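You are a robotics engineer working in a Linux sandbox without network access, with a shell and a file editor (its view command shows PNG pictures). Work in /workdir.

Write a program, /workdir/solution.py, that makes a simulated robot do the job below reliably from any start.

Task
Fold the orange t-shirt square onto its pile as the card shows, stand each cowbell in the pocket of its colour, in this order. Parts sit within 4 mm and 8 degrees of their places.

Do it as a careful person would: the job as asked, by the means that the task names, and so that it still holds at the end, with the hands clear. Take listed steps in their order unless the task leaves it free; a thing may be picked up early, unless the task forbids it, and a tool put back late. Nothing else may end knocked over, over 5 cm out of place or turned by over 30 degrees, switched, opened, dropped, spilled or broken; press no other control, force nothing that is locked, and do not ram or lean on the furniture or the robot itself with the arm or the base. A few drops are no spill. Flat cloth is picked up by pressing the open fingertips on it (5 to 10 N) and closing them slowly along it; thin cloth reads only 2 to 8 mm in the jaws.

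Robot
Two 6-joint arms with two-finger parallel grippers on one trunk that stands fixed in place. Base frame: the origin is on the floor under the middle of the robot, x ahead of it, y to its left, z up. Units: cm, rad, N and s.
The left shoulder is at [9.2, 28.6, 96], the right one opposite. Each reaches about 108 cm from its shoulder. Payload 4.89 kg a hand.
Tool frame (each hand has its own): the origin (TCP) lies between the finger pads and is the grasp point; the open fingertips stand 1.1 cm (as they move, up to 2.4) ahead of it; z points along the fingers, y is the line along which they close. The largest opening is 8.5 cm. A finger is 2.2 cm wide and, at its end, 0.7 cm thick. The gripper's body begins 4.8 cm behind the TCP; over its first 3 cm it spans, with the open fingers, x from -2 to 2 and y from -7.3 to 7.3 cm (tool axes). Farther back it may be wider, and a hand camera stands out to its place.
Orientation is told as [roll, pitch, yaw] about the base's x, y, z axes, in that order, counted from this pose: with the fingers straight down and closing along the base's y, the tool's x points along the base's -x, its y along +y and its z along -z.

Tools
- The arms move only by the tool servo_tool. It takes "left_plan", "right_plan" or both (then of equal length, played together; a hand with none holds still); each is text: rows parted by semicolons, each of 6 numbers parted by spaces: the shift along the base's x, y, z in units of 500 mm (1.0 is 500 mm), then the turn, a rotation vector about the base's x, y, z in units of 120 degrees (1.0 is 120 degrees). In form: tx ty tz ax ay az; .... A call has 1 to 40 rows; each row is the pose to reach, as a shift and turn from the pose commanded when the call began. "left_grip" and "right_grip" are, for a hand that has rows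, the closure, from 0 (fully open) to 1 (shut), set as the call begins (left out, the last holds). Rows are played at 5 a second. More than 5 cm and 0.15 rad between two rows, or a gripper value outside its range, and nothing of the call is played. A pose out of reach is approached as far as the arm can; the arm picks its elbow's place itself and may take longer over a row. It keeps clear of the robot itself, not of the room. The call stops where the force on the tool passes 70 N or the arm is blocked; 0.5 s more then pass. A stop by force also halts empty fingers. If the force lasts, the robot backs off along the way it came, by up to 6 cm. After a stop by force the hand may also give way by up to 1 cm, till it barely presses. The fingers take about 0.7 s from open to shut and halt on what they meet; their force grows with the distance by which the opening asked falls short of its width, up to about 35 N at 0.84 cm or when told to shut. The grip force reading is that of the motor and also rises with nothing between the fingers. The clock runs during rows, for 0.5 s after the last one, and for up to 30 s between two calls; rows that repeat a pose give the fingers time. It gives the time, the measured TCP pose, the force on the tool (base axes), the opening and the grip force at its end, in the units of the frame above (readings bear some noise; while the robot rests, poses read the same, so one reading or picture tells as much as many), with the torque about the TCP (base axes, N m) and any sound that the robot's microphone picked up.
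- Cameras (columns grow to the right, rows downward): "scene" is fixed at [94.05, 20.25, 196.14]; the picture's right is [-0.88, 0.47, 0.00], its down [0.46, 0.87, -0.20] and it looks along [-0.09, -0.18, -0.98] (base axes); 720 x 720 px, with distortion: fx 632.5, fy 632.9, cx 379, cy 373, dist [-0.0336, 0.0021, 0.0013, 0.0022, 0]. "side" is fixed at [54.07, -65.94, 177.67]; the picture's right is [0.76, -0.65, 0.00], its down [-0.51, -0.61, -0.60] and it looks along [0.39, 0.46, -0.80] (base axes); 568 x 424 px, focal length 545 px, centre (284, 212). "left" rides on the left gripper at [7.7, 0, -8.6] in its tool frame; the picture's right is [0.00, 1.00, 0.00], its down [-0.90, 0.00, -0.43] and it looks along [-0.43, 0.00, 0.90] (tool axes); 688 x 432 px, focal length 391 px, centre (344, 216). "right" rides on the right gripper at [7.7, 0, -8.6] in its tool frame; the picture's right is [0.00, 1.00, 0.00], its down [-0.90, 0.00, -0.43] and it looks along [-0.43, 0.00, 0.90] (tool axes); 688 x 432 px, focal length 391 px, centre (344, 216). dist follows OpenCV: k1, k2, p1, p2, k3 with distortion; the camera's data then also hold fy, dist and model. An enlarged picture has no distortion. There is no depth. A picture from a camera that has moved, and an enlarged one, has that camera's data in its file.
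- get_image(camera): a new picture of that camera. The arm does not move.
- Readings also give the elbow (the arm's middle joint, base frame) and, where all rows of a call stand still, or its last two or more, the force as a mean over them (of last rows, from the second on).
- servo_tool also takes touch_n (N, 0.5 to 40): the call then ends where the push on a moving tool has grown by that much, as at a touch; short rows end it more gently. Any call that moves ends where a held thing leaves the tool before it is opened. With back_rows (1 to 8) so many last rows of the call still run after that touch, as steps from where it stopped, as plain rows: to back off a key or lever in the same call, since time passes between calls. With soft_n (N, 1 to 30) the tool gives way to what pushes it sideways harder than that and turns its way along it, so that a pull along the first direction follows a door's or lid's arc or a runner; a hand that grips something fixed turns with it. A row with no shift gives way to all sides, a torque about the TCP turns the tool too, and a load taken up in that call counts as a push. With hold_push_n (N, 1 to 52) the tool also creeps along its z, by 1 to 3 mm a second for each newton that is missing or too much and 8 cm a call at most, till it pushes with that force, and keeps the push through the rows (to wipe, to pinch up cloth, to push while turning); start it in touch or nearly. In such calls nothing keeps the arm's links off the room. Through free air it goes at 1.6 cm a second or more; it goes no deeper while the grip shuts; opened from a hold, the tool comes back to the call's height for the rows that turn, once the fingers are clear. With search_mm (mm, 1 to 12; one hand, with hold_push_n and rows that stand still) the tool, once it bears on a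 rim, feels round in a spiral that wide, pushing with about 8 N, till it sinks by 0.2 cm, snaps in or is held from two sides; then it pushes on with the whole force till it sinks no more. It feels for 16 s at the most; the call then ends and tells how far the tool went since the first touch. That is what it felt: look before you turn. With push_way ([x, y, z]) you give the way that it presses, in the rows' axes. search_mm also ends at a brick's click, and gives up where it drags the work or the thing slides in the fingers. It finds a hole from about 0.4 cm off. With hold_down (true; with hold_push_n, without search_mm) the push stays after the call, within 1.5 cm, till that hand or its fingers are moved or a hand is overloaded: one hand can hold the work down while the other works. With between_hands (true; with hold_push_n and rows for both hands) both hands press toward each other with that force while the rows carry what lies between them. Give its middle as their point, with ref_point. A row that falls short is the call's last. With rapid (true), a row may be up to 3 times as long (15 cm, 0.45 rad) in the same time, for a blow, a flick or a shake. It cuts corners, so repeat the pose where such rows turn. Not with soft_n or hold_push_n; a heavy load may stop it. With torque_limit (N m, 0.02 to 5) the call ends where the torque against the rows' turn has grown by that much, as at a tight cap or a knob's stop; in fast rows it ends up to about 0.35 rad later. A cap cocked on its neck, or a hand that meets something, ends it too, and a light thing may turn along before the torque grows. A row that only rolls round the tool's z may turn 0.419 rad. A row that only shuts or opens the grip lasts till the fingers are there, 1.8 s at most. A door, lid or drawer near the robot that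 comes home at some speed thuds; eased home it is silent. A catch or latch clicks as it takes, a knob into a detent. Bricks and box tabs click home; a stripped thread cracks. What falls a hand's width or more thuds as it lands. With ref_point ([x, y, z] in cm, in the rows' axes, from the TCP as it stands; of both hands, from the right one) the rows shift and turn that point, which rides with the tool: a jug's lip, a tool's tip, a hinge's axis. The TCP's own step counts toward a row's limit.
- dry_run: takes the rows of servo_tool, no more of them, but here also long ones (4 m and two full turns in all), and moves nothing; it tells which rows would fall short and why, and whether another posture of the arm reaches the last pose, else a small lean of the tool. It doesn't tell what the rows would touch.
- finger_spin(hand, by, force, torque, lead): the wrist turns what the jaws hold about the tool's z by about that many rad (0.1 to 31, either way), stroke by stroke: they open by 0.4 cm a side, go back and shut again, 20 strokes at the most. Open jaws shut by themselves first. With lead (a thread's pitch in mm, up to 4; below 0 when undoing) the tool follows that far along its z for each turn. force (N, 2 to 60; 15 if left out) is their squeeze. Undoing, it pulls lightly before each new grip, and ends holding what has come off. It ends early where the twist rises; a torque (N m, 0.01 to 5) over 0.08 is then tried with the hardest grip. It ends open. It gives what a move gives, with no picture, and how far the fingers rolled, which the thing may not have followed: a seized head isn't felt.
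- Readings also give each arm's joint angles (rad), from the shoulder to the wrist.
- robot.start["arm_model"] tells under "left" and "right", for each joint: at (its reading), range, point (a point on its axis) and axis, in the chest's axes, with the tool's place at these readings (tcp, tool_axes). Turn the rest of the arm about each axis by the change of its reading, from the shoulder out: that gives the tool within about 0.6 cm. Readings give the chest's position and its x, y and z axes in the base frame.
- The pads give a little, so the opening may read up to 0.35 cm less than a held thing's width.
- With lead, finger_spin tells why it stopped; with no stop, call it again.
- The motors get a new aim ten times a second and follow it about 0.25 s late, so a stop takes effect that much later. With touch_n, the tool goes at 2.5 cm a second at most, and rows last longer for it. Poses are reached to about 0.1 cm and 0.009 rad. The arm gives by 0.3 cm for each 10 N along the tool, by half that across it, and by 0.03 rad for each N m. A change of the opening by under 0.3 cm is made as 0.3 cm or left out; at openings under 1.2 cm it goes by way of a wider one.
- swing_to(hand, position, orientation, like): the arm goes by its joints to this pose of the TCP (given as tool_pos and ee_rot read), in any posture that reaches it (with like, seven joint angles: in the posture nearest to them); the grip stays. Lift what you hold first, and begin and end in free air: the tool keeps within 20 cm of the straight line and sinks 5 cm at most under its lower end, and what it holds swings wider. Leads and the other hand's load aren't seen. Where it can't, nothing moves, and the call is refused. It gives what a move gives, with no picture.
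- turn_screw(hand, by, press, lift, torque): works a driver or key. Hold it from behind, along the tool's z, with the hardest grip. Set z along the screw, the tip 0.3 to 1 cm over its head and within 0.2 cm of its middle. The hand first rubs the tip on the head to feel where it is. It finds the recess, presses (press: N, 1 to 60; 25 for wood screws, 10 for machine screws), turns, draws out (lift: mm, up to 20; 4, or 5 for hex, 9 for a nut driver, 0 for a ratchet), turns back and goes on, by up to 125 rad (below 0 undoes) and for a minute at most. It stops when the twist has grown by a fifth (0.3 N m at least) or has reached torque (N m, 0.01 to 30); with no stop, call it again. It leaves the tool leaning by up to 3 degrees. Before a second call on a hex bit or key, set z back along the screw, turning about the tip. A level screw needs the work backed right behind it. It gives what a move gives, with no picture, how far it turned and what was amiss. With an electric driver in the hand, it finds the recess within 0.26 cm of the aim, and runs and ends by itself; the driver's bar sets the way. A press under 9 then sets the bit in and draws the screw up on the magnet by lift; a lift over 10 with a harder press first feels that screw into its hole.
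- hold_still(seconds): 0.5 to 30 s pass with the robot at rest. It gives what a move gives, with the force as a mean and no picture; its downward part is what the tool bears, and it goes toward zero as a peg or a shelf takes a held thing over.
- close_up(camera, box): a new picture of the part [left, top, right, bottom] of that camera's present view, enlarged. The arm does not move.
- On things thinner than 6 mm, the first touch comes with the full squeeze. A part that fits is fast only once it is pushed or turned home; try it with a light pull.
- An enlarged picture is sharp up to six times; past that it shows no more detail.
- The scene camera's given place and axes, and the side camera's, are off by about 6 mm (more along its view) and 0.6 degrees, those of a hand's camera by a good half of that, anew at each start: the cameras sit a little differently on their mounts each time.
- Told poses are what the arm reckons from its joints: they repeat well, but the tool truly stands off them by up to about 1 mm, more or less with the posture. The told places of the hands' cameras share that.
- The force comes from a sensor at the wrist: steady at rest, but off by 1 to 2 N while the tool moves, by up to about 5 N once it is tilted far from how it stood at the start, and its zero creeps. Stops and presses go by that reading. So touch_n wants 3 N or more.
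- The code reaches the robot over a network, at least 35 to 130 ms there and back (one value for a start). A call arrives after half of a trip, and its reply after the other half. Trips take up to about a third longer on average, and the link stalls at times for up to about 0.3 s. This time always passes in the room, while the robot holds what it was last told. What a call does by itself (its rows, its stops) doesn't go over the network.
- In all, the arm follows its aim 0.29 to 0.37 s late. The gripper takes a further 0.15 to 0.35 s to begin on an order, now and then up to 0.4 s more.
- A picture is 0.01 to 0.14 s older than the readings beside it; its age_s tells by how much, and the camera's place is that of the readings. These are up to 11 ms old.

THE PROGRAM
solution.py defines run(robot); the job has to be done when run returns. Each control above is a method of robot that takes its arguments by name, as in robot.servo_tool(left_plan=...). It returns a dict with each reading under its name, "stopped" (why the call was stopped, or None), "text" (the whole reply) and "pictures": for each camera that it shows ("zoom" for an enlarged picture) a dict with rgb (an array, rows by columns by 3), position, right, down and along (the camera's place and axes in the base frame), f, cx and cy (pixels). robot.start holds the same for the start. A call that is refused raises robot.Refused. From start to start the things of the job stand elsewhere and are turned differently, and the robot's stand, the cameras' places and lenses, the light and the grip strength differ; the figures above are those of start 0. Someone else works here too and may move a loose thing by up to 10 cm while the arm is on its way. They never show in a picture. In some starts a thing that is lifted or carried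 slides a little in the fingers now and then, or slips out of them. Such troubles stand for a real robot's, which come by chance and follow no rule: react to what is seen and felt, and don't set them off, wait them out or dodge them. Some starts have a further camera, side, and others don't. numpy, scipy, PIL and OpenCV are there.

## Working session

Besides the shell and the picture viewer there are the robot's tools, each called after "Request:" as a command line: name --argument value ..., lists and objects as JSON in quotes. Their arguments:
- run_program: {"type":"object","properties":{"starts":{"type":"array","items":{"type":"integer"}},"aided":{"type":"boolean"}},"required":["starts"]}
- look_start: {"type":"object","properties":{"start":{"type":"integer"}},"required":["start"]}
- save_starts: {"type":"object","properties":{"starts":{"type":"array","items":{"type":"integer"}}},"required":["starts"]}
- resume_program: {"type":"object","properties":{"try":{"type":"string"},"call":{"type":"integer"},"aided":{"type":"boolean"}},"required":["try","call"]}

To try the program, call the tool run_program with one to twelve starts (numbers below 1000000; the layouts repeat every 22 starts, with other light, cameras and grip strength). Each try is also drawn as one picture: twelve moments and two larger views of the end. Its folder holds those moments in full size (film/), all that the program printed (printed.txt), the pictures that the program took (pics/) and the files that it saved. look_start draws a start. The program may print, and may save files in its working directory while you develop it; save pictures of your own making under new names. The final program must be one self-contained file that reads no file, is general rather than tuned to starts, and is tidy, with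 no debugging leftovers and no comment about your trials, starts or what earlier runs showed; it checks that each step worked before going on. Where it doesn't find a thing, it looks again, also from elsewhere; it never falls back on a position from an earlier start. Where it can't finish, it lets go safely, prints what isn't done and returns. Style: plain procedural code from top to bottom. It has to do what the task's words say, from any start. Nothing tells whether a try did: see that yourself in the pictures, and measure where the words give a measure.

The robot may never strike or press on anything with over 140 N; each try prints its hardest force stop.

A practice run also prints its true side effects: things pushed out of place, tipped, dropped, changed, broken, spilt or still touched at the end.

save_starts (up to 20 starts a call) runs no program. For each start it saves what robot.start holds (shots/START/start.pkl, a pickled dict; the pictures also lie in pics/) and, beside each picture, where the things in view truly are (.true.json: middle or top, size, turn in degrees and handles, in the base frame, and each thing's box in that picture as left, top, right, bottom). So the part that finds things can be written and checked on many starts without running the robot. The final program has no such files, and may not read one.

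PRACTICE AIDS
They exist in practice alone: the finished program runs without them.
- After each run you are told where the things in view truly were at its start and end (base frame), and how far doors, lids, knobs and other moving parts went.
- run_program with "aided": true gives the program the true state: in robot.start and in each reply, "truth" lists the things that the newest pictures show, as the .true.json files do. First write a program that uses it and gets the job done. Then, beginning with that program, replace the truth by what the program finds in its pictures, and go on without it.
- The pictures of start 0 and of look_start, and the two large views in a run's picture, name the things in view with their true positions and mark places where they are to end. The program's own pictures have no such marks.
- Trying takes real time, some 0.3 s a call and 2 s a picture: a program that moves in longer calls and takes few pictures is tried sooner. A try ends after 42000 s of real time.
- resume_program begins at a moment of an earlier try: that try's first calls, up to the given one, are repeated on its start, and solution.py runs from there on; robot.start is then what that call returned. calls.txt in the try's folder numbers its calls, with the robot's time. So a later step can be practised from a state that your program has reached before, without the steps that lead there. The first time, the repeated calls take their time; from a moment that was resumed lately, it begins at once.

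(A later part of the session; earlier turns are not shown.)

```bash
cd /workdir; cat src/d_things.py
```

```text
# ---------------------------------------------------------------- room for the hand

def slab(middle, yaw, half, height):
    """Points all over a level rectangle."""
    local = np.stack(np.meshgrid(*[np.linspace(-size, size, int(2 * size) + 2) for size in half]), -1).reshape(-1, 2)
    return np.column_stack([local @ about_z(yaw)[:2, :2].T + middle, np.full(len(local), height)])


def obstacles(without):
    """Points on all things on the table but one."""
    bell = np.vstack([BELL_BODY[::2], (BELL_BODY[:24:2] + BELL_BODY[24:48:2]) / 2, BELL_LOOP])
    parts = [bell @ pose[1].T + pose[0] for colour, pose in state["bells"].items() if colour != without]
    parts.append(slab(*state["pile"], PILE_HEIGHT + 2.5))
    if without != "board":
        parts += [slab(*state["board"], BOARD_HALF, height) for height in (1.2, POCKET_RIM)]
    if "heap" in state:
        middle = state["heap"].mean(0)
        parts += [np.insert(middle + (state["heap"][::2] - middle) * size, 2, height, 1)
                  for size, height in ((1.3, 0.8), (1.0, 3.0), (0.8, 6.0))]
    return np.vstack(parts)


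def hand_boxes(width):
    """Middles and half sizes of boxes round the pads, the links, the body, the wrist and the camera."""
    ahead = tips_ahead(width)
    return (np.array([(0, 0, ahead - 1.9), (0, 0, ahead - 5.5), (0, 0, -6.4), (0, 0, -18), (7.0, 0, -9.5)]),
            np.array([(1.1, width / 2 + 0.75, 1.9), (1.4, width / 2 + 2.5, 1.7), (2.0, 5.6 + width / 5, 1.6),
                      (4.2, 4.4, 10), (2.8, 3.0, 2.2)]))


def over_table(pose, width):
    middles, halves = hand_boxes(width)
    return (pose[0][2] + middles @ pose[1][2] - halves @ np.abs(pose[1][2])).min()


def has_room(hand, pose, width, points, spare=1.0):
    """Whether the hand reaches a pose and touches neither the table nor any of the points there."""
    if lean_of(pose[1]) > 58 or over_table(pose, width) < 0.15 or not reaches(hand, pose, spare):
        return False
    middles, halves = hand_boxes(width)
    local = (points[np.linalg.norm(points - pose[0], axis=1) < 22] - pose[0]) @ pose[1]
    return np.linalg.norm(np.maximum(np.abs(local[:, None] - middles) - halves, 0), axis=-1).min(initial=9) > 0.4


def awkwardness(hand, pose):
    """A cost for a pose: rolled far, near the end of the reach or over on the other arm's side."""
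    spare, roll, _ = posture(hand, pose)
    return max(0, abs(roll) - 60) / 20 + max(0, 6 - spare) / 2 + 3 * (hand != nearer_hand(pose[0][:2]))


# ---------------------------------------------------------------- carrying bells

def bell_grasps(pose):
    """Ways to hold a bell, the best first, as hand, pose and the bell's width between the fingers."""
    if stands(pose):
        yaw = bearing(pose[1][:, 0])
        kinds = [(yaw + turn, lean, along, (2.5, 3.6)[turn % 180 > 0], 4 * (turn % 180 > 0) + abs(lean) / 6 + 3 * (along > 3))
                 for turn in (0, 90, 180, 270) for lean in (0, 14, -14, 26, -26, 36) for along in (2.7, 3.6)]
    else:
        mouth = bearing(-pose[1][:, 2])
        kinds = [(mouth + turn, lean, 2.4, (3.6, 2.5)[rest_of(pose) - 1], cost) for turn, lean, cost in (
            (0, 38, 0), (180, -52, 0), (0, 0, 5), (180, 0, 5), (0, 20, 8), (180, 25, 8), (180, 37, 10))]
    found = []
    for yaw, lean, along, width, cost in kinds:
        turn, point = grip_turn(yaw, lean), pose[0] + along * pose[1][:, 2]
        grasp = tips_at(point, point[2], turn, width - 0.4)
        lowest = POCKET_RIM + 0.5 if floor_of(pose) > 1 else 0.3
        grasp = backed(grasp, -1.0 + max(0.0, lowest - over_table(backed(grasp, -1.0), 2.5)) / -turn[2, 2])
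        found += [(cost + awkwardness(hand, grasp), hand, grasp, width) for hand in HANDS if reaches(hand, grasp)]
    return [way[1:] for way in sorted(found, key=lambda way: way[0])]


def plan_carry(colour, goals):
    """The hand, its grasp, the bell's width and the first of the goals that it can be taken to, or None."""
    pose, points = state["bells"][colour], obstacles(colour)
    for hand, grasp, width in bell_grasps(pose) if state["carries"][colour] < MOST_CARRIES else []:
        if has_room(hand, grasp, width + 1.6, points) and reaches(hand, backed(grasp, 8)):
            for goal in goals:
                there = carried(grasp, pose, goal)
                if has_room(hand, there, width + 1.1, points) and reaches(hand, shifted(there, UP * 8)):
                    return hand, grasp, width, goal
    return None


def pick_bell(colour, goals):
    """Looks at a bell from just above and takes it. Returns the plan for it, or None if it isn't in the hand.

    A bell that has gone astray may lean or lie askew; it is then taken as it was seen from two sides.
    """
    hand, grasp, width, _ = plan_carry(colour, goals)
    travel({hand: backed(grasp, 8)}, {hand: OPEN})
    shot, old = take(hand), state["bells"][colour]
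    score, pose = fit_bell(shot, bell_place(old), 3.0, floor_of(old), rest_of(old))
    if score > 0.36 and rest_of(pose) == rest_of(old):
        state["bells"][colour] = pose
    elif colour not in state["astray"]:
        return None
    plan = plan_carry(colour, goals)
    if plan is None:
        return None
    hand, grasp, width, goal = plan
    if angle_between(grasp, state["aim"][hand]) > 17 or hand != shot["camera"]:
        travel({hand: backed(grasp, 8)})
    move(hand, [backed(grasp, 6)], widths={hand: width + 1.6}, hold=2)
    if move(hand, [grasp], step=0.5, hold=1, touch_n=6):
        set_fingers({hand: 0.0}, 4)
        if width - 1.4 < opening(hand) < width + 0.2:
            state["aim"][hand] = measured(hand)
            return hand, measured(hand), width, goal
    let_go_of_bell(hand, width)
    return None


def let_go_of_bell(hand, width):
    set_fingers({hand: width + 1.1}, 3)
    move(hand, [backed(state["aim"][hand], 5), raised(backed(state["aim"][hand], 5))], step=3)


def low_route(colour, start, end):
    """Places from start to end and the heights that clear the things beside them: of a few routes over the table, the lowest."""
    points = obstacles(colour)
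    offsets = [np.zeros(2)] + [7 * heading(state["board"][1] + turn) for turn in range(0, 360, 90)]
    routes = []
    for out, back in itertools.product(offsets, offsets):
        places = pieces(np.insert([start, start + out, end + back, end], 2, 0, 1), length=1.8)[:, 1, :2]
        gaps = np.linalg.norm(places[:, None] - points[:, :2], axis=-1)
        heights = np.pad(1.7 + np.max(points[:, 2] * (gaps < 11) - 5.2 * (gaps > 3.5), 1).clip(0), 1, "edge")
        heights = np.max([heights[:-2], heights[1:-1], heights[2:]], 0)
        routes.append((np.sum(heights ** 2 + 60 * ~on_table(places, 2.5)), places, heights))
    return min(routes, key=lambda route: route[0])[1:]


def carry_way(hand, colour, grasp, goal):
    """The hand's poses that lift a bell, turn it early and take it to just above its goal; it has never far to fall."""
    pose = state["bells"][colour]
    places, heights = low_route(colour, bell_place(pose), bell_place(goal))
    first, last = unrolled(hand, grasp), unrolled(hand, carried(grasp, pose, goal))
    shares = np.minimum(1, np.arange(len(places) + 1) / max(1, len(places) - 4))
    way = []
    for place, height, share in zip([bell_place(pose), *places], [heights[0], *heights], shares):
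        holder = rolled(first + (last - first) * share)
        bell = carried(pose, grasp, holder)
        lowest = bell[0][2] + (np.vstack([BELL_BODY, BELL_LOOP]) @ bell[1][2]).min()
        way.append(shifted(holder, np.append(place - bell_place(bell), height - lowest)))
    return way


def lower_bell(hand, pose, depth=0.7):
    """Lowers the held bell till it touches, to this depth below the pose at most. Returns how far above the pose it stops."""
    if move(hand, [shifted(pose, UP * 1.2)] * 2, step=0.5, touch_n=6):
        move(hand, [shifted(pose, -UP * depth)], step=0.2, touch_n=4)
    return measured(hand)[0][2] - pose[0][2]


def held_bell(shot, hand, expected):
    """The pose of the bell in the hand, which may have slid or swung between the pads, or None if it isn't seen there."""
    position, turn = measured(hand)
    shifts = (grid(1.2, 0.05)[:, [0, 2, 1]] * (1, 1, 1.15) + (0, 0, 0.6)) @ turn.T
    best = (0.3, None)
    for swing in range(-30, 31, 2):
        swung = Rotation.from_rotvec(turn[:, 1] * np.radians(swing)).as_matrix()
        pose = carried(expected, (position, turn), (position, swung @ turn))
        scores = edge_match(shot, bell_outline(shot, pose), shifts) - 0.15 * np.abs(shifts @ turn[:, 0]) - 0.002 * abs(swing)
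        if scores.max() > best[0]:
            best = scores.max(), shifted(pose, shifts[scores.argmax()])
    return best[1]


def carry_bell(colour, goals, into_pocket=False):
    """Takes a bell to the first of the goals that it can get to. Tells whether it was set down there."""
    state["carries"][colour] += 1
    plan = pick_bell(colour, goals)
    state["seated"].discard(colour)
    state["astray"].add(colour)
    if plan is None:
        return False
    hand, grasp, width, goal = plan
    pose, grip = state["bells"][colour], opening(hand)
    way = carry_way(hand, colour, grasp, goal)
    arrived = move(hand, way, step=2.5, hold=1) and opening(hand) > grip - 0.3
    if arrived and not into_pocket:
        done = abs(lower_bell(hand, carried(grasp, pose, goal), 2.5)) < 0.6
    else:
        done = arrived and seat_held_bell(hand, colour, carried(pose, grasp, measured(hand)), goal)
        passed = np.argmin([np.linalg.norm(station[0] - state["aim"][hand][0]) for station in way])
        if not done and opening(hand) > 0.2:
            if move(hand, [shifted(station, UP * 2) for station in [state["aim"][hand], *way[passed::-1]]], step=2.5):
                lower_bell(hand, grasp, 2.5)
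    if done:
        state["astray"].remove(colour)
        state["bells"][colour] = goal
    let_go_of_bell(hand, width)
    return done


def seat_held_bell(hand, colour, expected, goal):
    """Measures the held bell and the board in one picture, then feels the bell into its pocket."""
    shot, grip = take(hand), opening(hand)
    board, held = fit_board(shot, state["board"], 0.8), held_bell(shot, hand, expected)
    if board is None or held is None:
        return False
    note_board(shot, board)
    yaw = state["board"][1] + 180 * (goal[1][:2, 0] @ heading(state["board"][1]) < 0)
    goal = pocket_pose(colour)[0], about_z(yaw)
    state["aim"][hand] = measured(hand)
    there = carried(measured(hand), held, goal)
    for offset in sorted(grid(0.5, 0.25), key=np.linalg.norm)[:13]:
        gap = lower_bell(hand, shifted(there, goal[1] @ offset))
        if not -0.55 < gap < 1.0 or opening(hand) < grip - 0.3:
            return False
        if gap < 0.25:
            return True
        move(hand, [shifted(state["aim"][hand], UP * 0.7)])
    return False


def gap_to(areas, places):
    return np.min([to_rectangle(places, *area) for area in areas], axis=0)


def free_spots(colour, keep_off, near):
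    """Places to set a bell down outside some areas: those near a place and with room round them first."""
    places = grid(28.5, 1.5)[:, :2] + (31.5, -29.5)
    points = obstacles(colour)
    room = np.min(np.linalg.norm(places[:, None] - points[points[:, 2] < 2, :2], axis=-1), 1)
    reach = np.min([np.linalg.norm(places - state["shoulder"][hand][:2], axis=1) for hand in HANDS], 0)
    good = on_table(places, 3.0) & (room > 3.2) & (gap_to([(*state["board"], BOARD_HALF), *keep_off], places) > 3.2)
    cost = np.linalg.norm(places - near, axis=1) + 3 * np.maximum(0, 7 - room) + 2 * np.maximum(0, np.abs(reach - 70) - 16)
    return places[good][np.argsort(cost[good])][:40]


def set_aside(colour, keep_off, near=None):
    """Stands a bell on a free spot, or turns a lying one so that it can be stood up next. Tells whether there is a way to."""
    pose, points = state["bells"][colour], obstacles(colour)
    spots = free_spots(colour, keep_off, bell_place(pose) if near is None else near)
    yaw = bearing(pose[1][:, 2 * (rest_of(pose) == 2)])
    turns = (0, 30, -30, 60, -60, 90, -90, 120, -120, 150, -150, 180)
    goals = [bell_pose(spot, yaw + turn) for spot in spots for turn in turns]
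    if not stands(pose) and not plan_carry(colour, goals):
        inward = bearing(state["shoulder"][nearer_hand(bell_place(pose))][:2] - bell_place(pose))
        goals = [bell_pose(spot, inward + turn, 0.0, rest_of(pose)) for spot in spots[::2] for turn in turns[:5]]
        goals = [goal for goal in goals if any(
            grasp[1][:, 2] @ goal[1][:, 2] < -0.5 and reaches(hand, backed(grasp, 8), 3) and has_room(hand, grasp, OPEN, points)
            for hand, grasp, _ in bell_grasps(goal))]
    if not plan_carry(colour, goals):
        return False
    carry_bell(colour, goals)
    return True


def free_bell(colour, keep_off, near=None):
    """Sets a bell aside, or else a neighbour that hems it in, or else drags it into the open. Tells whether any of that can be done."""
    pose = state["bells"][colour]
    gaps = {other: np.linalg.norm(bell_place(there) - bell_place(pose)) for other, there in state["bells"].items() if other != colour}
    around = bell_place(pose), 0.0, np.full(2, 7.0)
    return (set_aside(colour, keep_off, near)
            or any(set_aside(other, [*keep_off, around]) for other in sorted(gaps, key=gaps.get) if gaps[other] < 8)
            or not stands(pose) and floor_of(pose) < 1 and drag_bell(colour))


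def drag_bell(colour):
    """Presses shut fingertips on a lying bell and draws it away from what hems it in. Tells whether there is room for that."""
    pose, points = state["bells"][colour], obstacles(colour)
    place = bell_place(pose) - 0.7 * pose[1][:2, 2]
    spots = [spot for spot in free_spots(colour, [], place) if np.linalg.norm(spot - place) > 3.5]
    presses = [(hand, within_reach(hand, tips_at(place, pose[0][2] + 2.2, grip_turn(yaw)))) for hand in HANDS for yaw in range(0, 360, 30)]
    presses = [(hand, press) for hand, press in presses if has_room(hand, press, 0.0, points, 0.5)]
    if not spots or not presses or state["carries"][colour] >= MOST_CARRIES:
        return False
    state["carries"][colour] += 1
    state["astray"].add(colour)
    spot = max(spots, key=lambda spot: min(3.0, to_segment(points[:, :2], place + 1.5 * unit(spot - place), spot).min()))
    hand, press = min(presses, key=lambda way: awkwardness(*way) + lean_of(way[1][1]) / 5)
    travel({hand: shifted(press, UP * 5)}, {hand: 0.0}, hold=3)
    if not move(hand, [press, shifted(press, -UP * 2)], step=0.5, touch_n=4):
        here = state["aim"][hand]
        move(hand, [here] * 3 + [shifted(here, np.append(spot - place, 0))], step=1, hold_push_n=4, push_way=[0, 0, -1])
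    move(hand, [raised(state["aim"][hand])], step=2)
    return True


# ---------------------------------------------------------------- sliding the board

def board_way(start, end):
    return [(start[0] + (end[0] - start[0]) * share, start[1] + (end[1] - start[1]) * share) for share in np.linspace(0, 1, 9)]


def swept(start, end, offset):
    """The areas that the board, and a hand that holds it this far from its middle, pass over."""
    way = board_way(start, end)
    return ([(*board, BOARD_HALF) for board in way]
            + [(middle + offset * heading(yaw + 90), yaw, np.array([6.6, 1.5])) for middle, yaw in way])


def plan_slide(goal):
    """The hand, the offset of its grasp and its poses for sliding the board to a goal: past the fewest bells."""
    bells = np.array([bell_place(pose) for pose in state["bells"].values()])
    plans = []
    for offset in (0, 2.7, -2.7, 5.4, -5.4, 8.1, -8.1, 10.8, -10.8):
        hits = np.sum(gap_to(swept(state["board"], goal, offset), bells) < 2.4)
        for hand, side, lean in ((hand, side, lean) for hand in HANDS for side in (90, -90) for lean in (0, 18, 32)):
            poses = [tips_at(middle + offset * heading(yaw + 90), 0.5 + 0.018 * lean, grip_turn(yaw + side, lean), 6.6)
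                     for middle, yaw in board_way(state["board"], goal)]
            if all(reaches(hand, pose) and over_table(pose, OPEN - 0.5) > 0.15 for pose in poses[::4]):
                cost = 10 * hits + abs(offset) / 3 + lean / 6 + max(awkwardness(hand, pose) for pose in poses[::4])
                plans.append((cost, hand, offset, poses))
    return min(plans, key=lambda plan: plan[0])[1:] if plans else None


def slide_board(goal):
    """Looks at the board from just above, takes it across its width and slides it along the table."""
    hand, _, poses = plan_slide(goal)
    travel({hand: backed(poses[0], 14)}, {hand: OPEN})
    shot = take(hand)
    board = fit_board(shot, state["board"], 1.0)
    if board is None:
        return
    note_board(shot, board)
    state.setdefault("board's home", state["board"])
    hand, _, poses = plan_slide(goal)
    travel({hand: backed(poses[0], 7)}, {hand: OPEN - 0.5})
    if move(hand, poses[:1], step=0.5, touch_n=6):
        set_fingers({hand: 6.0}, 3)
        if opening(hand) > 6.15:
            move(hand, poses, step=1.5, hold=1)
    set_fingers({hand: OPEN - 0.5}, 3)
    move(hand, [backed(state["aim"][hand], 7)])


def board_refuge(areas):
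    """The place outside some areas to which the board is slid with the least ado."""
    middle, yaw = state["board"]
    shifts = grid(40, 1.0)[:, :2]
    shifts = shifts[on_table(middle + shifts, 4.0) & (middle[1] + shifts[:, 1] > -46)]
    bells = np.array([bell_place(pose) for pose in state["bells"].values()])
    staying = bells[gap_to(areas, bells) > 3.0]
    reach = np.min([np.linalg.norm(middle + shifts - state["shoulder"][hand][:2], axis=1) for hand in HANDS], 0)
    choices = []
    for turn in range(-90, 91, 10):
        rim = pieces(box(middle, yaw + turn, BOARD_HALF, 0), True, 2.0)[:, 0, :2] + shifts[:, None]
        overhang = np.maximum(rim[..., 1].max(1), -3 * rim[..., 0].min(1)).clip(0)
        hits = np.zeros((len(shifts), len(staying)), bool)
        for share in np.linspace(0, 1, 6):
            hits |= to_rectangle(staying - share * shifts[:, None], middle, yaw + share * turn, BOARD_HALF) < 2.4
        cost = np.linalg.norm(shifts, axis=1) + abs(turn) / 4 + 8 * hits.sum(1) + 1.5 * overhang + 2 * (reach - 88).clip(0)
        cost[(gap_to(areas, rim).min(1) < 0.7) | (overhang > 2.0)] = np.inf
        choices += [(cost[index], middle + shifts[index], yaw + turn) for index in np.argsort(cost)[:40:13] if np.isfinite(cost[index])]
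    for _, *goal in sorted(choices, key=lambda choice: choice[0]):
        if plan_slide(goal) is not None:
            return goal
    raise Trouble("there is no room on the table to fold the shirt")


def arrange(goal_of_board, keep_off):
    """Slides the board to where the function goal_of_board says, and takes the bells out of its way and the areas."""
    for _ in range(16):
        goal, areas = goal_of_board(), []
        if goal is not None:
            plan = plan_slide(goal)
            if plan is None:
                raise Trouble("the board is out of reach")
            areas = swept(state["board"], goal, plan[1])
        blocking = [colour for colour, pose in state["bells"].items()
                    if areas and gap_to(areas, bell_place(pose)) < 2.4 or keep_off and gap_to(keep_off, bell_place(pose)) < 2.6]
        if blocking:
            if not any(free_bell(colour, areas + keep_off) for colour in blocking):
                raise Trouble("a cowbell is in the way and cannot be moved")
        elif goal is not None:
            slide_board(goal)
        else:
            return
        survey()
    raise Trouble("the board and the cowbells don't get to their places")


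def clear_areas(areas):
    def refuge():
        inside = gap_to(areas, slab(*state["board"], BOARD_HALF, 0)[:, :2]).min() < -0.3
        return board_refuge(areas) if inside else None

    arrange(refuge, areas)


def put_board_back():
    def home():
        middle, yaw = state.get("board's home", state["board"])
        astray = np.linalg.norm(middle - state["board"][0]) > 1.5 or abs(yaw - state["board"][1]) > 6
        return (middle, yaw) if astray else None

    survey()
    arrange(home, [])


# ---------------------------------------------------------------- the bells into their pockets

def check_pockets():
    """Looks at the board from close by. Tells whether all bells stand in their pockets, and notes those that don't."""
    middle, yaw = state["board"]
    outward = bearing(middle - state["shoulder"][nearer_hand(middle)][:2])
    shot = look(middle, 34, 12, outward + wrap(yaw - outward, 180))
    board = fit_board(shot, state["board"], 1.0)
    if board is None:
        return False
    note_board(shot, board)
    for colour in COLOURS:
        goal = pocket_pose(colour)
        score, pose = fit_bell(shot, bell_place(goal), 1.0, POCKET_FLOOR)
        off, turned = np.linalg.norm(pose[0] - goal[0]), abs(wrap(bearing(pose[1][:, 0]) - board[1], 180))
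        if score < 0.35 or not stands(pose) or off > 0.4 or turned > 9 or not shows_bell(shot, pose, colour):
            state["seated"].remove(colour)
            state["astray"].add(colour)
    return len(state["seated"]) == len(COLOURS)


def pocket_goals(colour):
    pocket = pocket_pose(colour)
    return [pocket, (pocket[0], about_z(180) @ pocket[1])]


def advance_bells():
    """Stands a fallen bell up, or else seats one, or else moves one that can't be seated from where it is. Tells whether it tried any."""
    waiting = sorted(set(state["bells"]) - state["seated"], key=lambda colour: (colour not in state["astray"], COLOURS.index(colour)))
    upright = [colour for colour in waiting if stands(state["bells"][colour])]
    if any(free_bell(colour, [], state["board"][0]) for colour in waiting if colour not in upright):
        return True
    for colour in upright:
        if plan_carry(colour, pocket_goals(colour)):
            if carry_bell(colour, pocket_goals(colour), into_pocket=True):
                state["seated"].add(colour)
            return True
    return any(free_bell(colour, [], state["board"][0]) for colour in upright)


def seat_bells():
    idle = 0
    while idle < 2:
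        idle += not advance_bells()
        if len(state["seated"]) == len(COLOURS) and check_pockets():
            return
        survey()
    raise Trouble("these cowbells cannot be found, taken or seated: " + ", ".join(sorted(set(COLOURS) - state["seated"])))
```

```bash
cd /workdir; cat src/c_find.py; cat src/f_run.py
```

```text
def on_table(places, margin=0.0):
    middle = np.array([TABLE_DEPTH, -TABLE_WIDTH]) / 2
    return to_rectangle(places, middle, 0.0, np.abs(middle)) < -margin


def nearest_colour(chroma, names):
    """For each chroma, the index of the name that it resembles most."""
    return np.linalg.norm(chroma[..., None, :] - np.array([CHROMA[name] for name in names]), axis=-1).argmin(-1)


def spanned(shot, points):
    """The part of a picture that these points span."""
    mask = np.zeros(shot["rgb"].shape[:2], np.uint8)
    cv2.fillConvexPoly(mask, cv2.convexHull(pixels(shot, points).astype(np.int32)), 1)
    return mask > 0


def chroma_in(shot, mask):
    rgb = shot["rgb"][mask] + 3.0
    return np.log(rgb[:, ::2] / rgb[:, 1:2]) - state["tint"][shot["camera"]]


def main_chroma(chroma):
    """The colour of a set of pixels. The palest of them, the glare, don't count."""
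    vivid = chroma[np.argsort(-np.linalg.norm(chroma, axis=1))[:len(chroma) // 2 + 1]]
    return np.median(vivid, 0) if len(vivid) else np.zeros(2)


# ---------------------------------------------------------------- finding the board

def box(middle, yaw, half, height):
    corners = np.array([(1, 1), (-1, 1), (-1, -1), (1, -1)]) * half @ about_z(yaw)[:2, :2].T + middle
    return np.column_stack([corners, np.full(4, height)])


def pocket_place(board, index):
    return board[0] + (index - 2) * POCKET_PITCH * heading(board[1] + 90)


def board_outline(place, yaw):
    lines = [box(place, yaw, BOARD_HALF, POCKET_FLOOR)]
    for index in range(5):
        lines += [box(pocket_place((place, yaw), index), yaw, half, POCKET_RIM) for half in ((2.4, 1.79), (2.0, 1.42))]
    return np.vstack([pieces(line, True, 0.5) for line in lines])


def fit_board(shot, board, span):
    """The board's middle and yaw (across its length) near a guess, or None."""
    score, place, yaw = best_fit(shot, board_outline, board[0], board[1] + np.arange(-3, 4) * 2.0, span, 0.2)
    return (place, yaw) if score > 0.33 else None


def spot_board(shot):
    """Searches a picture for the board, a bar that is not coloured like the table. Also tells whether both its ends show."""
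    view = plan_view(shot, (30, -45), (40, 55), 2.0, 2)
    odd = (view["seen"] & on_table(view["places"], -1) & (np.linalg.norm(view["chroma"], axis=-1) > 0.22)).astype(np.float32)
    window = grid(16, 0.5)[:, 1::-1].reshape(65, 65, 2)
    best = (0.0,)
    for yaw in range(0, 180, 5):
        gap = to_rectangle(window, np.zeros(2), yaw, BOARD_HALF)
        inside, around = gap < -0.3, (gap > 0.5) & (gap < 2.5)
        scores = cv2.filter2D(odd, -1, (inside / inside.sum() - around / around.sum()).astype(np.float32))
        if scores.max() > best[0]:
            best = scores.max(), view["places"].reshape(-1, 2)[scores.argmax()], yaw
    board = fit_board(shot, best[1:], 2.0) if best[0] > 0.5 else None
    return board, board is not None and view["seen"][to_rectangle(view["places"], *board, BOARD_HALF + (0, 3)) < 0].mean() > 0.96


def pocket_colours(shot, board):
    """The pockets' colours along the board, or None unless they are the five of the bells."""
    floors = [spanned(shot, box(pocket_place(board, index), board[1], (1.5, 1.0), 2.1)) for index in range(5)]
    names = [COLOURS[nearest_colour(main_chroma(chroma_in(shot, floor)), COLOURS)] for floor in floors]
    return names if len(set(names)) == 5 else None


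# ---------------------------------------------------------------- finding the bells

def bell_rings():
    """Points on the bell's mouth, shoulder and crown; x is its long side and z runs up to its loop."""
    angles = np.radians(np.arange(0, 360, 15))
    oval = np.column_stack([np.sign(part) * np.abs(part) ** 0.59 for part in (np.cos(angles), np.sin(angles))] + [np.ones(24)])
    return np.vstack([oval * ring for ring in ((1.81, 1.25, 0.0), (1.42, 0.99, 4.0), (1.24, 0.88, 4.4))])


BELL_BODY = bell_rings()
BELL_LOOP = np.array([(-0.86, 0, 4.5), (-0.86, 0, 5.52), (-0.61, 0, 5.77), (0.61, 0, 5.77), (0.86, 0, 5.52), (0.86, 0, 4.5)])
# A bell rests on its mouth, its broad side or its narrow side: for each, its turn and the height of its mouth's middle.
RESTS = [(Rotation.from_euler("zy", angles, degrees=True).as_matrix(), height)
         for angles, height in (((0, 0), 0.0), ((90, 94), 1.25), ((0, 96), 1.81))]


def bell_pose(place, yaw, floor=0.0, rest=0):
    """The pose of the middle of the mouth of a bell that rests at this place."""
    turn = about_z(yaw) @ RESTS[rest][0]
    return np.array([*(place - 2.95 * turn[:2, 2]), floor + RESTS[rest][1]]), turn


def bell_place(pose):
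    return pose[0][:2] + 2.95 * pose[1][:2, 2]


def rest_of(pose):
    return int(np.argmax(np.abs(pose[1][2, ::-1])))


def floor_of(pose):
    return pose[0][2] - RESTS[rest_of(pose)][1]


def stands(pose):
    return rest_of(pose) == 0


def bell_outline(shot, pose):
    body, loop = (points @ pose[1].T + pose[0] for points in (BELL_BODY, BELL_LOOP))
    hull = cv2.convexHull(pixels(shot, body).astype(np.float32), returnPoints=False)[:, 0]
    wire = pieces(loop)
    across = np.cross(wire[:, 1] - wire[:, 0], wire[:, 0] - shot["position"])
    across = 0.15 * (across / np.linalg.norm(across, axis=1, keepdims=True))[:, None]
    crown = [pieces(body[-24:], True)] if stands(pose) else []
    return np.vstack([pieces(body[hull], True), wire + across, wire - across, *crown])


def shows_bell(shot, pose, colour):
    """Whether a bell's outline lies within the picture and is filled with this colour. Silver has to glint, against the table or the board."""
    core, body, halo = (spanned(shot, ((BELL_BODY - 2.2 * UP) * size + 2.2 * UP) @ pose[1].T + pose[0]) for size in (0.75, 1.15, 1.6))
    if not core.any() or body[[0, -1]].any() or body[:, [0, -1]].any():
        return False
    inside, around = chroma_in(shot, core), chroma_in(shot, halo & ~body)
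    filled = np.mean(nearest_colour(inside, CHROMA) == COLOURS.index(colour))
    if colour != "silver":
        return filled > 0.3 and nearest_colour(main_chroma(inside), CHROMA) == COLOURS.index(colour)
    ground = (np.linalg.norm(around, axis=1) < 0.2) | (np.linalg.norm(around - CHROMA["wood"], axis=1) < 0.2)
    return filled > 0.6 and ground.mean() > 0.4 and np.log(shot["rgb"][core] + 3.0).mean(1).std() > 0.2


def fit_resting(shot, place, span, floor, rest):
    score, place, yaw = best_fit(shot, lambda at, yaw: bell_outline(shot, bell_pose(at, yaw, floor, rest)),
                                 place, np.arange(0, 360 if rest else 180, 15.0), span, 0.2)
    return score, bell_pose(place, yaw, floor, rest)


def fit_bell(shot, place, span, floor=0.0, before=0):
    """The score and pose of the bell that fits best near a place; in doubt it rests as it did before."""
    fits = [fit_resting(shot, place, span, floor, rest) for rest in range(len(RESTS))]
    return max(fits, key=lambda fit: fit[0] * (1.0 if rest_of(fit[1]) == before else 0.85))


def spot_bell(shot, colour, middle):
    """Searches the table round a place for a bell: tries its outline on each patch of its colour, and on the board if it has gone astray."""
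    view = plan_view(shot, middle, (30, 40), 2.2, 4)
    free = ~grown(~view["seen"], 5) & on_table(view["places"], -1) & (to_rectangle(view["places"], *state["board"], BOARD_HALF) > 0.6)
    patches = nearest_colour(view["chroma"], CHROMA) == COLOURS.index(colour)
    if colour == "silver":
        ground = cv2.medianBlur((view["light"] * 40).astype(np.uint8), 31) / 40
        patches &= ~grown(opened(~patches, 3), 5)
        patches &= (np.abs(view["light"] - ground) > 0.25) | (view["chroma"][..., 0] > 0.13)
    patches = opened(patches & free, 2)
    density = cv2.GaussianBlur(patches.astype(np.float32), (0, 0), 6)
    seeds = [(view["places"][patch][density[patch].argmax()], 2.2, 0.0) for patch in blobs(grown(patches, 3), 18)[:5]]
    if colour in state["astray"]:
        seeds += [(pocket_place(state["board"], index), 3.0, POCKET_RIM - 0.3) for index in range(5)]
    before = rest_of(state["bells"][colour]) if colour in state["bells"] else 0
    fits = [fit_bell(shot, *seed, before) for seed in seeds]
    # The bell's own pocket has its colour and much of its outline, so a fit there counts for less.
    fits = [(score - 0.06 * (np.linalg.norm(bell_place(pose) - pocket_pose(colour)[0][:2]) < 2), pose) for score, pose in fits]
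    return max((fit for fit in fits if fit[0] > 0.36 and shows_bell(shot, fit[1], colour)), key=lambda fit: fit[0], default=(0.0, None))


# ---------------------------------------------------------------- finding cloth

def cloth_mask(view):
    """Where a view shows orange cloth, its print included."""
    red, blue, scale = view["chroma"][..., 0], view["chroma"][..., 1], view["scale"]
    inland = on_table(view["behind"], TABLE_RIM + 0.7) & view["seen"]
    warm = (red > 0.42) & (blue < -0.3) & (inland | (red + blue / 3 > 0.4))
    orange = opened(warm & view["seen"] & (nearest_colour(view["chroma"], ("cloth", "gold", "red")) == 0), 0.5 * scale)
    if orange.any():
        pale = (red > 0.25) & (red + blue > 0.04) & (view["light"] > np.median(view["light"][orange]) + 0.3)
        orange |= opened(pale, 0.4 * scale) & grown(orange, 6 * scale)
    gaps = ~grown(~grown(orange, 5 * scale), 5 * scale)
    printed = (np.linalg.norm(view["chroma"], axis=-1) > 0.17) & inland
    return opened(orange | opened(gaps & printed, 0.5 * scale), 0.5 * scale)


def outline_of(view, mask):
    contour = max(cv2.findContours(mask.astype(np.uint8), cv2.RETR_EXTERNAL, cv2.CHAIN_APPROX_NONE)[0], key=len)[:, 0]
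    return view["places"][contour[:, 1], contour[:, 0]]


def rectangle_of(outline, near_yaw=0.0):
    """The smallest rectangle round an outline as middle, yaw and half sizes; of its four yaws, the nearest."""
    yaw = near_yaw + wrap(cv2.minAreaRect(outline.astype(np.float32))[2] - near_yaw, 90)
    local = outline @ about_z(yaw)[:2, :2]
    return about_z(yaw)[:2, :2] @ (local.max(0) + local.min(0)) / 2, yaw, np.ptp(local, axis=0) / 2


def cloth_bodies(shot):
    """The outlines of the bulky pieces of cloth in a picture, largest first."""
    view = plan_view(shot, (21, -75), (24, 48), 3.0, 3)
    mask = cloth_mask(view)
    for hole in blobs(~mask, 1)[1:]:
        mask |= hole
    return [outline_of(view, part) for part in blobs(opened(mask, 9 * 3), 120 * 9)]


def shirt_outline(shot, middle, half, height):
    """The outline of the loose shirt, or None."""
    view = plan_view(shot, middle, half, height, 6)
    places = view["places"]
    apart = (to_rectangle(places, *state["pile"]) > 0.8) & (to_rectangle(places, *state["board"], BOARD_HALF) > 1.0)
    parts = blobs(opened(cloth_mask(view) & apart, 7), 150 * 36)
    return outline_of(view, parts[0]) if parts else None


def heap_axis(outline):
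    """The bearing across the heap from the corner of the sleeve that sticks out beside its deepest notch."""
    hull = np.sort(cv2.convexHull(outline.astype(np.float32), returnPoints=False)[:, 0])
    bays = [np.take(outline, range(a, b + 1), 0, mode="wrap") for a, b in zip(hull, [*hull[1:], hull[0] + len(outline)])]
    bay = max(bays, key=lambda points: to_segment(points, points[0], points[-1]).sum())
    middle = outline.mean(0)
    sleeve = max(bay[0], bay[-1], key=lambda end: wrap(bearing(end - middle) - bearing(bay.mean(0) - middle)))
    return bearing(middle - sleeve)


def heap_ends(outline, axis):
    """The sleeve's corner and the tip opposite to it."""
    return outline[np.argmin(outline @ heading(axis - 15))], outline[np.argmax(outline @ heading(axis + 12))]


def pile_rectangle(shot, middle, height):
    """The pile's top as a rectangle whose yaw points from the print to the collar, or None."""
    view = plan_view(shot, middle, 26, height - 0.8, 5)
    mask = cloth_mask(view)
    if "packet" in state:
        mask &= to_rectangle(view["behind"], *state["packet"]) > 0.3
    for hole in blobs(~mask, 1)[1:]:
        mask |= hole
    parts = [rectangle_of(outline_of(view, part)) for part in blobs(opened(mask, 9 * 5), 250 * 25)]
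    if not parts:
        return None
    middle, yaw, half = min(parts, key=lambda part: np.linalg.norm(part[0] - middle))
    inside = to_rectangle(view["places"], middle, yaw, half) < -1.5
    printed = view["places"][inside & (view["chroma"][..., 0] < 0.4)]
    yaws = yaw + np.array([0, 180]) + 90 * (half[1] > half[0])
    away = middle - printed.mean(0) if len(printed) else heading(0)
    return middle, wrap(max(yaws, key=lambda angle: away @ heading(angle))), np.sort(half)[::-1]


# ---------------------------------------------------------------- surveys

def examine_bell(colour, place):
    """The pose of a bell that has fallen. From one side a standing bell can look like a lying one, so two views have to agree."""
    outward = bearing(place - state["shoulder"][nearer_hand(place)][:2])
    shots = [look(place, 30, 20, outward + turn) for turn in (-45, 45)]
    to_board = to_rectangle(place, *state["board"], BOARD_HALF)
    options = []
    for floor, rest in itertools.product([0.0] * int(to_board > -2) + [POCKET_RIM - 0.3] * int(to_board < 2), range(len(RESTS))):
        fits = [fit_resting(shot, place, 3.2, floor, rest) for shot in shots]
        scores = [score * (0.5 + 0.5 * shows_bell(shot, pose, colour)) for shot, (score, pose) in zip(shots, fits)]
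        options.append((sum(scores) - 0.15 * min(2.0, np.linalg.norm(fits[0][1][0] - fits[1][1][0])), fits[np.argmax(scores)][1]))
    return max(options, key=lambda option: option[0])[1]


def survey(shot=None):
    """Finds the board and every bell that isn't in its pocket, from further viewpoints while one is missing or doubtful."""
    views = [((16, -24), 54, 0.0), ((42, -24), 50, 0.0), ((18, -56), 50, None), ((10, -12), 36, None),
             ((10, -38), 36, None), ((30, -12), 36, None), ((30, -38), 36, None), ((22, -85), 50, None)]
    if state["astray"]:
        views.insert(1, (state["board"][0], 34, None))
    board, unsearched = None, []
    fits = {colour: (0.0, None) for colour in COLOURS if colour not in state["seated"]}
    for index, (place, distance, yaw) in enumerate(views):
        if index or shot is None:
            shot = look(place, distance, yaw=yaw)
        unsearched.append((shot, place))
        if board is None:
            board, whole = spot_board(shot)
            if not whole or "pockets" not in state and not pocket_colours(shot, board):
                if board is not None and index < 4:
                    views.insert(index + 1, (board[0], 44 + 3 * index, None))
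                board = None
                continue
            note_board(shot, board)
        for (shot, place), colour in itertools.product(unsearched, fits):
            if fits[colour][0] < 0.43:
                fits[colour] = max(fits[colour], spot_bell(shot, colour, place), key=lambda fit: fit[0])
        unsearched = []
        if all(score > 0.43 - 0.02 * index for score, _ in fits.values()):
            break
    if board is None:
        raise Trouble("the board with the pockets cannot be found")
    state["bells"] = {colour: pocket_pose(colour) for colour in state["seated"]}
    for colour, (_, pose) in fits.items():
        if pose is not None:
            state["bells"][colour] = examine_bell(colour, bell_place(pose)) if colour in state["astray"] else pose


def note_board(shot, board):
    """Keeps the board's pose, always counted from the same end, and on first sight its pockets' colours."""
    if "pockets" in state:
        board = board[0], state["board"][1] + wrap(board[1] - state["board"][1], 180)
    else:
        state["pockets"] = pocket_colours(shot, board)
    state["board"] = board


def pocket_pose(colour):
    return bell_pose(pocket_place(state["board"], state["pockets"].index(colour)), state["board"][1], POCKET_FLOOR)


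def survey_cloth():
    """Finds the pile and the loose shirt; the pile is the bigger of the two."""
    for place, distance in (((20, -80), 54), ((18, -70), 60), ((22, -95), 50)):
        bodies = cloth_bodies(look(place, distance, yaw=0.0, hand="right"))
        if len(bodies) >= 2:
            state["pile"], state["heap"] = rectangle_of(bodies[0]), bodies[1]
            return
    raise Trouble("the shirt and its pile cannot be found")


def first_survey():
    """Finds the table, puts the frame on its corner as a hand's camera sees it, and finds the things."""
    if not find_table(state["robot"].start["pictures"]["scene"]):
        travel({})
        if not find_table(state["robot"].get_image(camera="scene")["pictures"]["scene"]):
            raise Trouble("the table cannot be found")
    shot = look((16, -24), 54, yaw=0.0)
    edges = table_edge(plan_view(shot, (0, -25), (7, 22)), 0), table_edge(plan_view(shot, (22, 0), (18, 7)), 1)
    shift = np.array([offset if length > 12 else 0.0 for offset, length in edges])
    shift_frame(shift)
    survey(dict(shot, position=shot["position"] - (*shift, 0)))
    survey_cloth()


# ---------------------------------------------------------------- the job

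def folding_frame(origin, inward):
    """The frame at a point of the table's edge. The hem goes to the side that the robot faces."""
    mirror = -1 if wrap(bearing(state["axes"][0]) - inward) < -20 else 1
    return np.array([*origin, 0.0]), about_z(inward) * (1, mirror, 1)


def shoulders_in(frame):
    return [(state["shoulder"][hand] - frame[0]) @ frame[1][:, :2] for hand in hands_in(frame)]


def folding_strain(frame):
    """How far the shirt's corners lie beyond the arms' reach in a frame."""
    def beyond(shoulder, x, y, gain=0):
        """How far a place lies out of reach for a hand that gains so much by leaning along x."""
        return max(0.0, np.hypot(max(0, abs(x - shoulder[0]) - gain), y - shoulder[1]) - 91)

    hem, neck = shoulders_in(frame)
    collar = min(beyond(hem, 18, -21, 3) + beyond(neck, 4, 18, 12) + beyond(hem, 18, 18, 3),
                 1 + beyond(hem, 4, -21, 12) + beyond(neck, 18, 18, 7) + beyond(neck, 18, -21, 3))
    return beyond(neck, 27, 17, 9) + beyond(hem, 27, 21) / 2 + beyond(neck, 35, -9) / 3 + collar + abs(hem[1] + neck[1]) / 40


def likely_berth(frame):
    """About where the pile will be fetched to."""
    x, y, _ = table_point(frame, 11, 11)
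    return np.array([max(15, x - 24), y - 27 - 3 * frame[1][1, 1]])


def choose_workplace():
    """The best folding frame, at the table's front edge or else at its left end, and the crease's distance from that edge."""
    def cost(frame):
        """Besides the folding: the left arm's stretch to the fetched pile, and the room left for the board."""
        corners = box(likely_berth(frame), state["pile"][1], (12, 7), 0)[:2, :2]
        stretch = np.linalg.norm(corners - state["shoulder"]["left"][:2], axis=1).max()
        return folding_strain(frame) + max(0.0, stretch - 105) + max(0.0, frame[0][1] + 54) / 3 - frame[0][0] / 6

    frames = [folding_frame((0, y), 0) for y in np.arange(box(*state["pile"], 0)[:, 1].max() + 28, -29, 0.5)]
    frame = min(frames + [folding_frame((x, 0), -90) for x in range(36, 45)], key=cost)
    return frame, np.interp(min(x for x, _ in shoulders_in(frame)), (-79, -61, -59), (-1.5, 1.8, 2.6))


def lane(start, end, half_width):
    """The area that a thing sweeps when it is slid."""
    return (start + end) / 2, bearing(end - start), np.array([np.linalg.norm(end - start) / 2 + 12, half_width])


def fold_shirt():
    frame, front = choose_workplace()
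    inward, handy = bearing(frame[1][:, 0]), np.array([max(12, frame[0][0] - 10), min(-24, frame[0][1] - 4)])
    clear_areas([(table_point(frame, 14, 0)[:2], inward, np.array([24, 25.5])),
                 lane(state["heap"].mean(0), handy, 14), lane(state["pile"][0], likely_berth(frame), 16)])
    spread_shirt((frame[0], about_z(inward)), handy)
    lay_face_down(frame, front)
    fold_far_side(frame)
    fold_in_half(frame)
    put_on_pile(frame)


def begin(robot):
    state.clear()
    state.update(robot=robot, reply=robot.start, tint={}, mount={}, bells={}, seated=set(), astray=set(),
                 carries=dict.fromkeys(COLOURS, 0))


def run(robot):
    begin(robot)
    steps = [("finding the things", first_survey), ("folding the shirt onto its pile", fold_shirt),
             ("putting the board back", put_board_back), ("standing the cowbells in their pockets", seat_bells)]
    try:
        while steps:
            steps[0][1]()
            del steps[0]
    except (Trouble, robot.Refused) as trouble:
        print("Stopped, because %s. Not done: %s." % (trouble, "; ".join(name for name, _ in steps)))
    try:
        shut = [hand for hand in HANDS if opening(hand) < 2.5]
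        if shut:
            let_go(shut)
        travel({})
    except (Trouble, robot.Refused) as trouble:
        print("The arms are not back at rest, because %s." % trouble)
```

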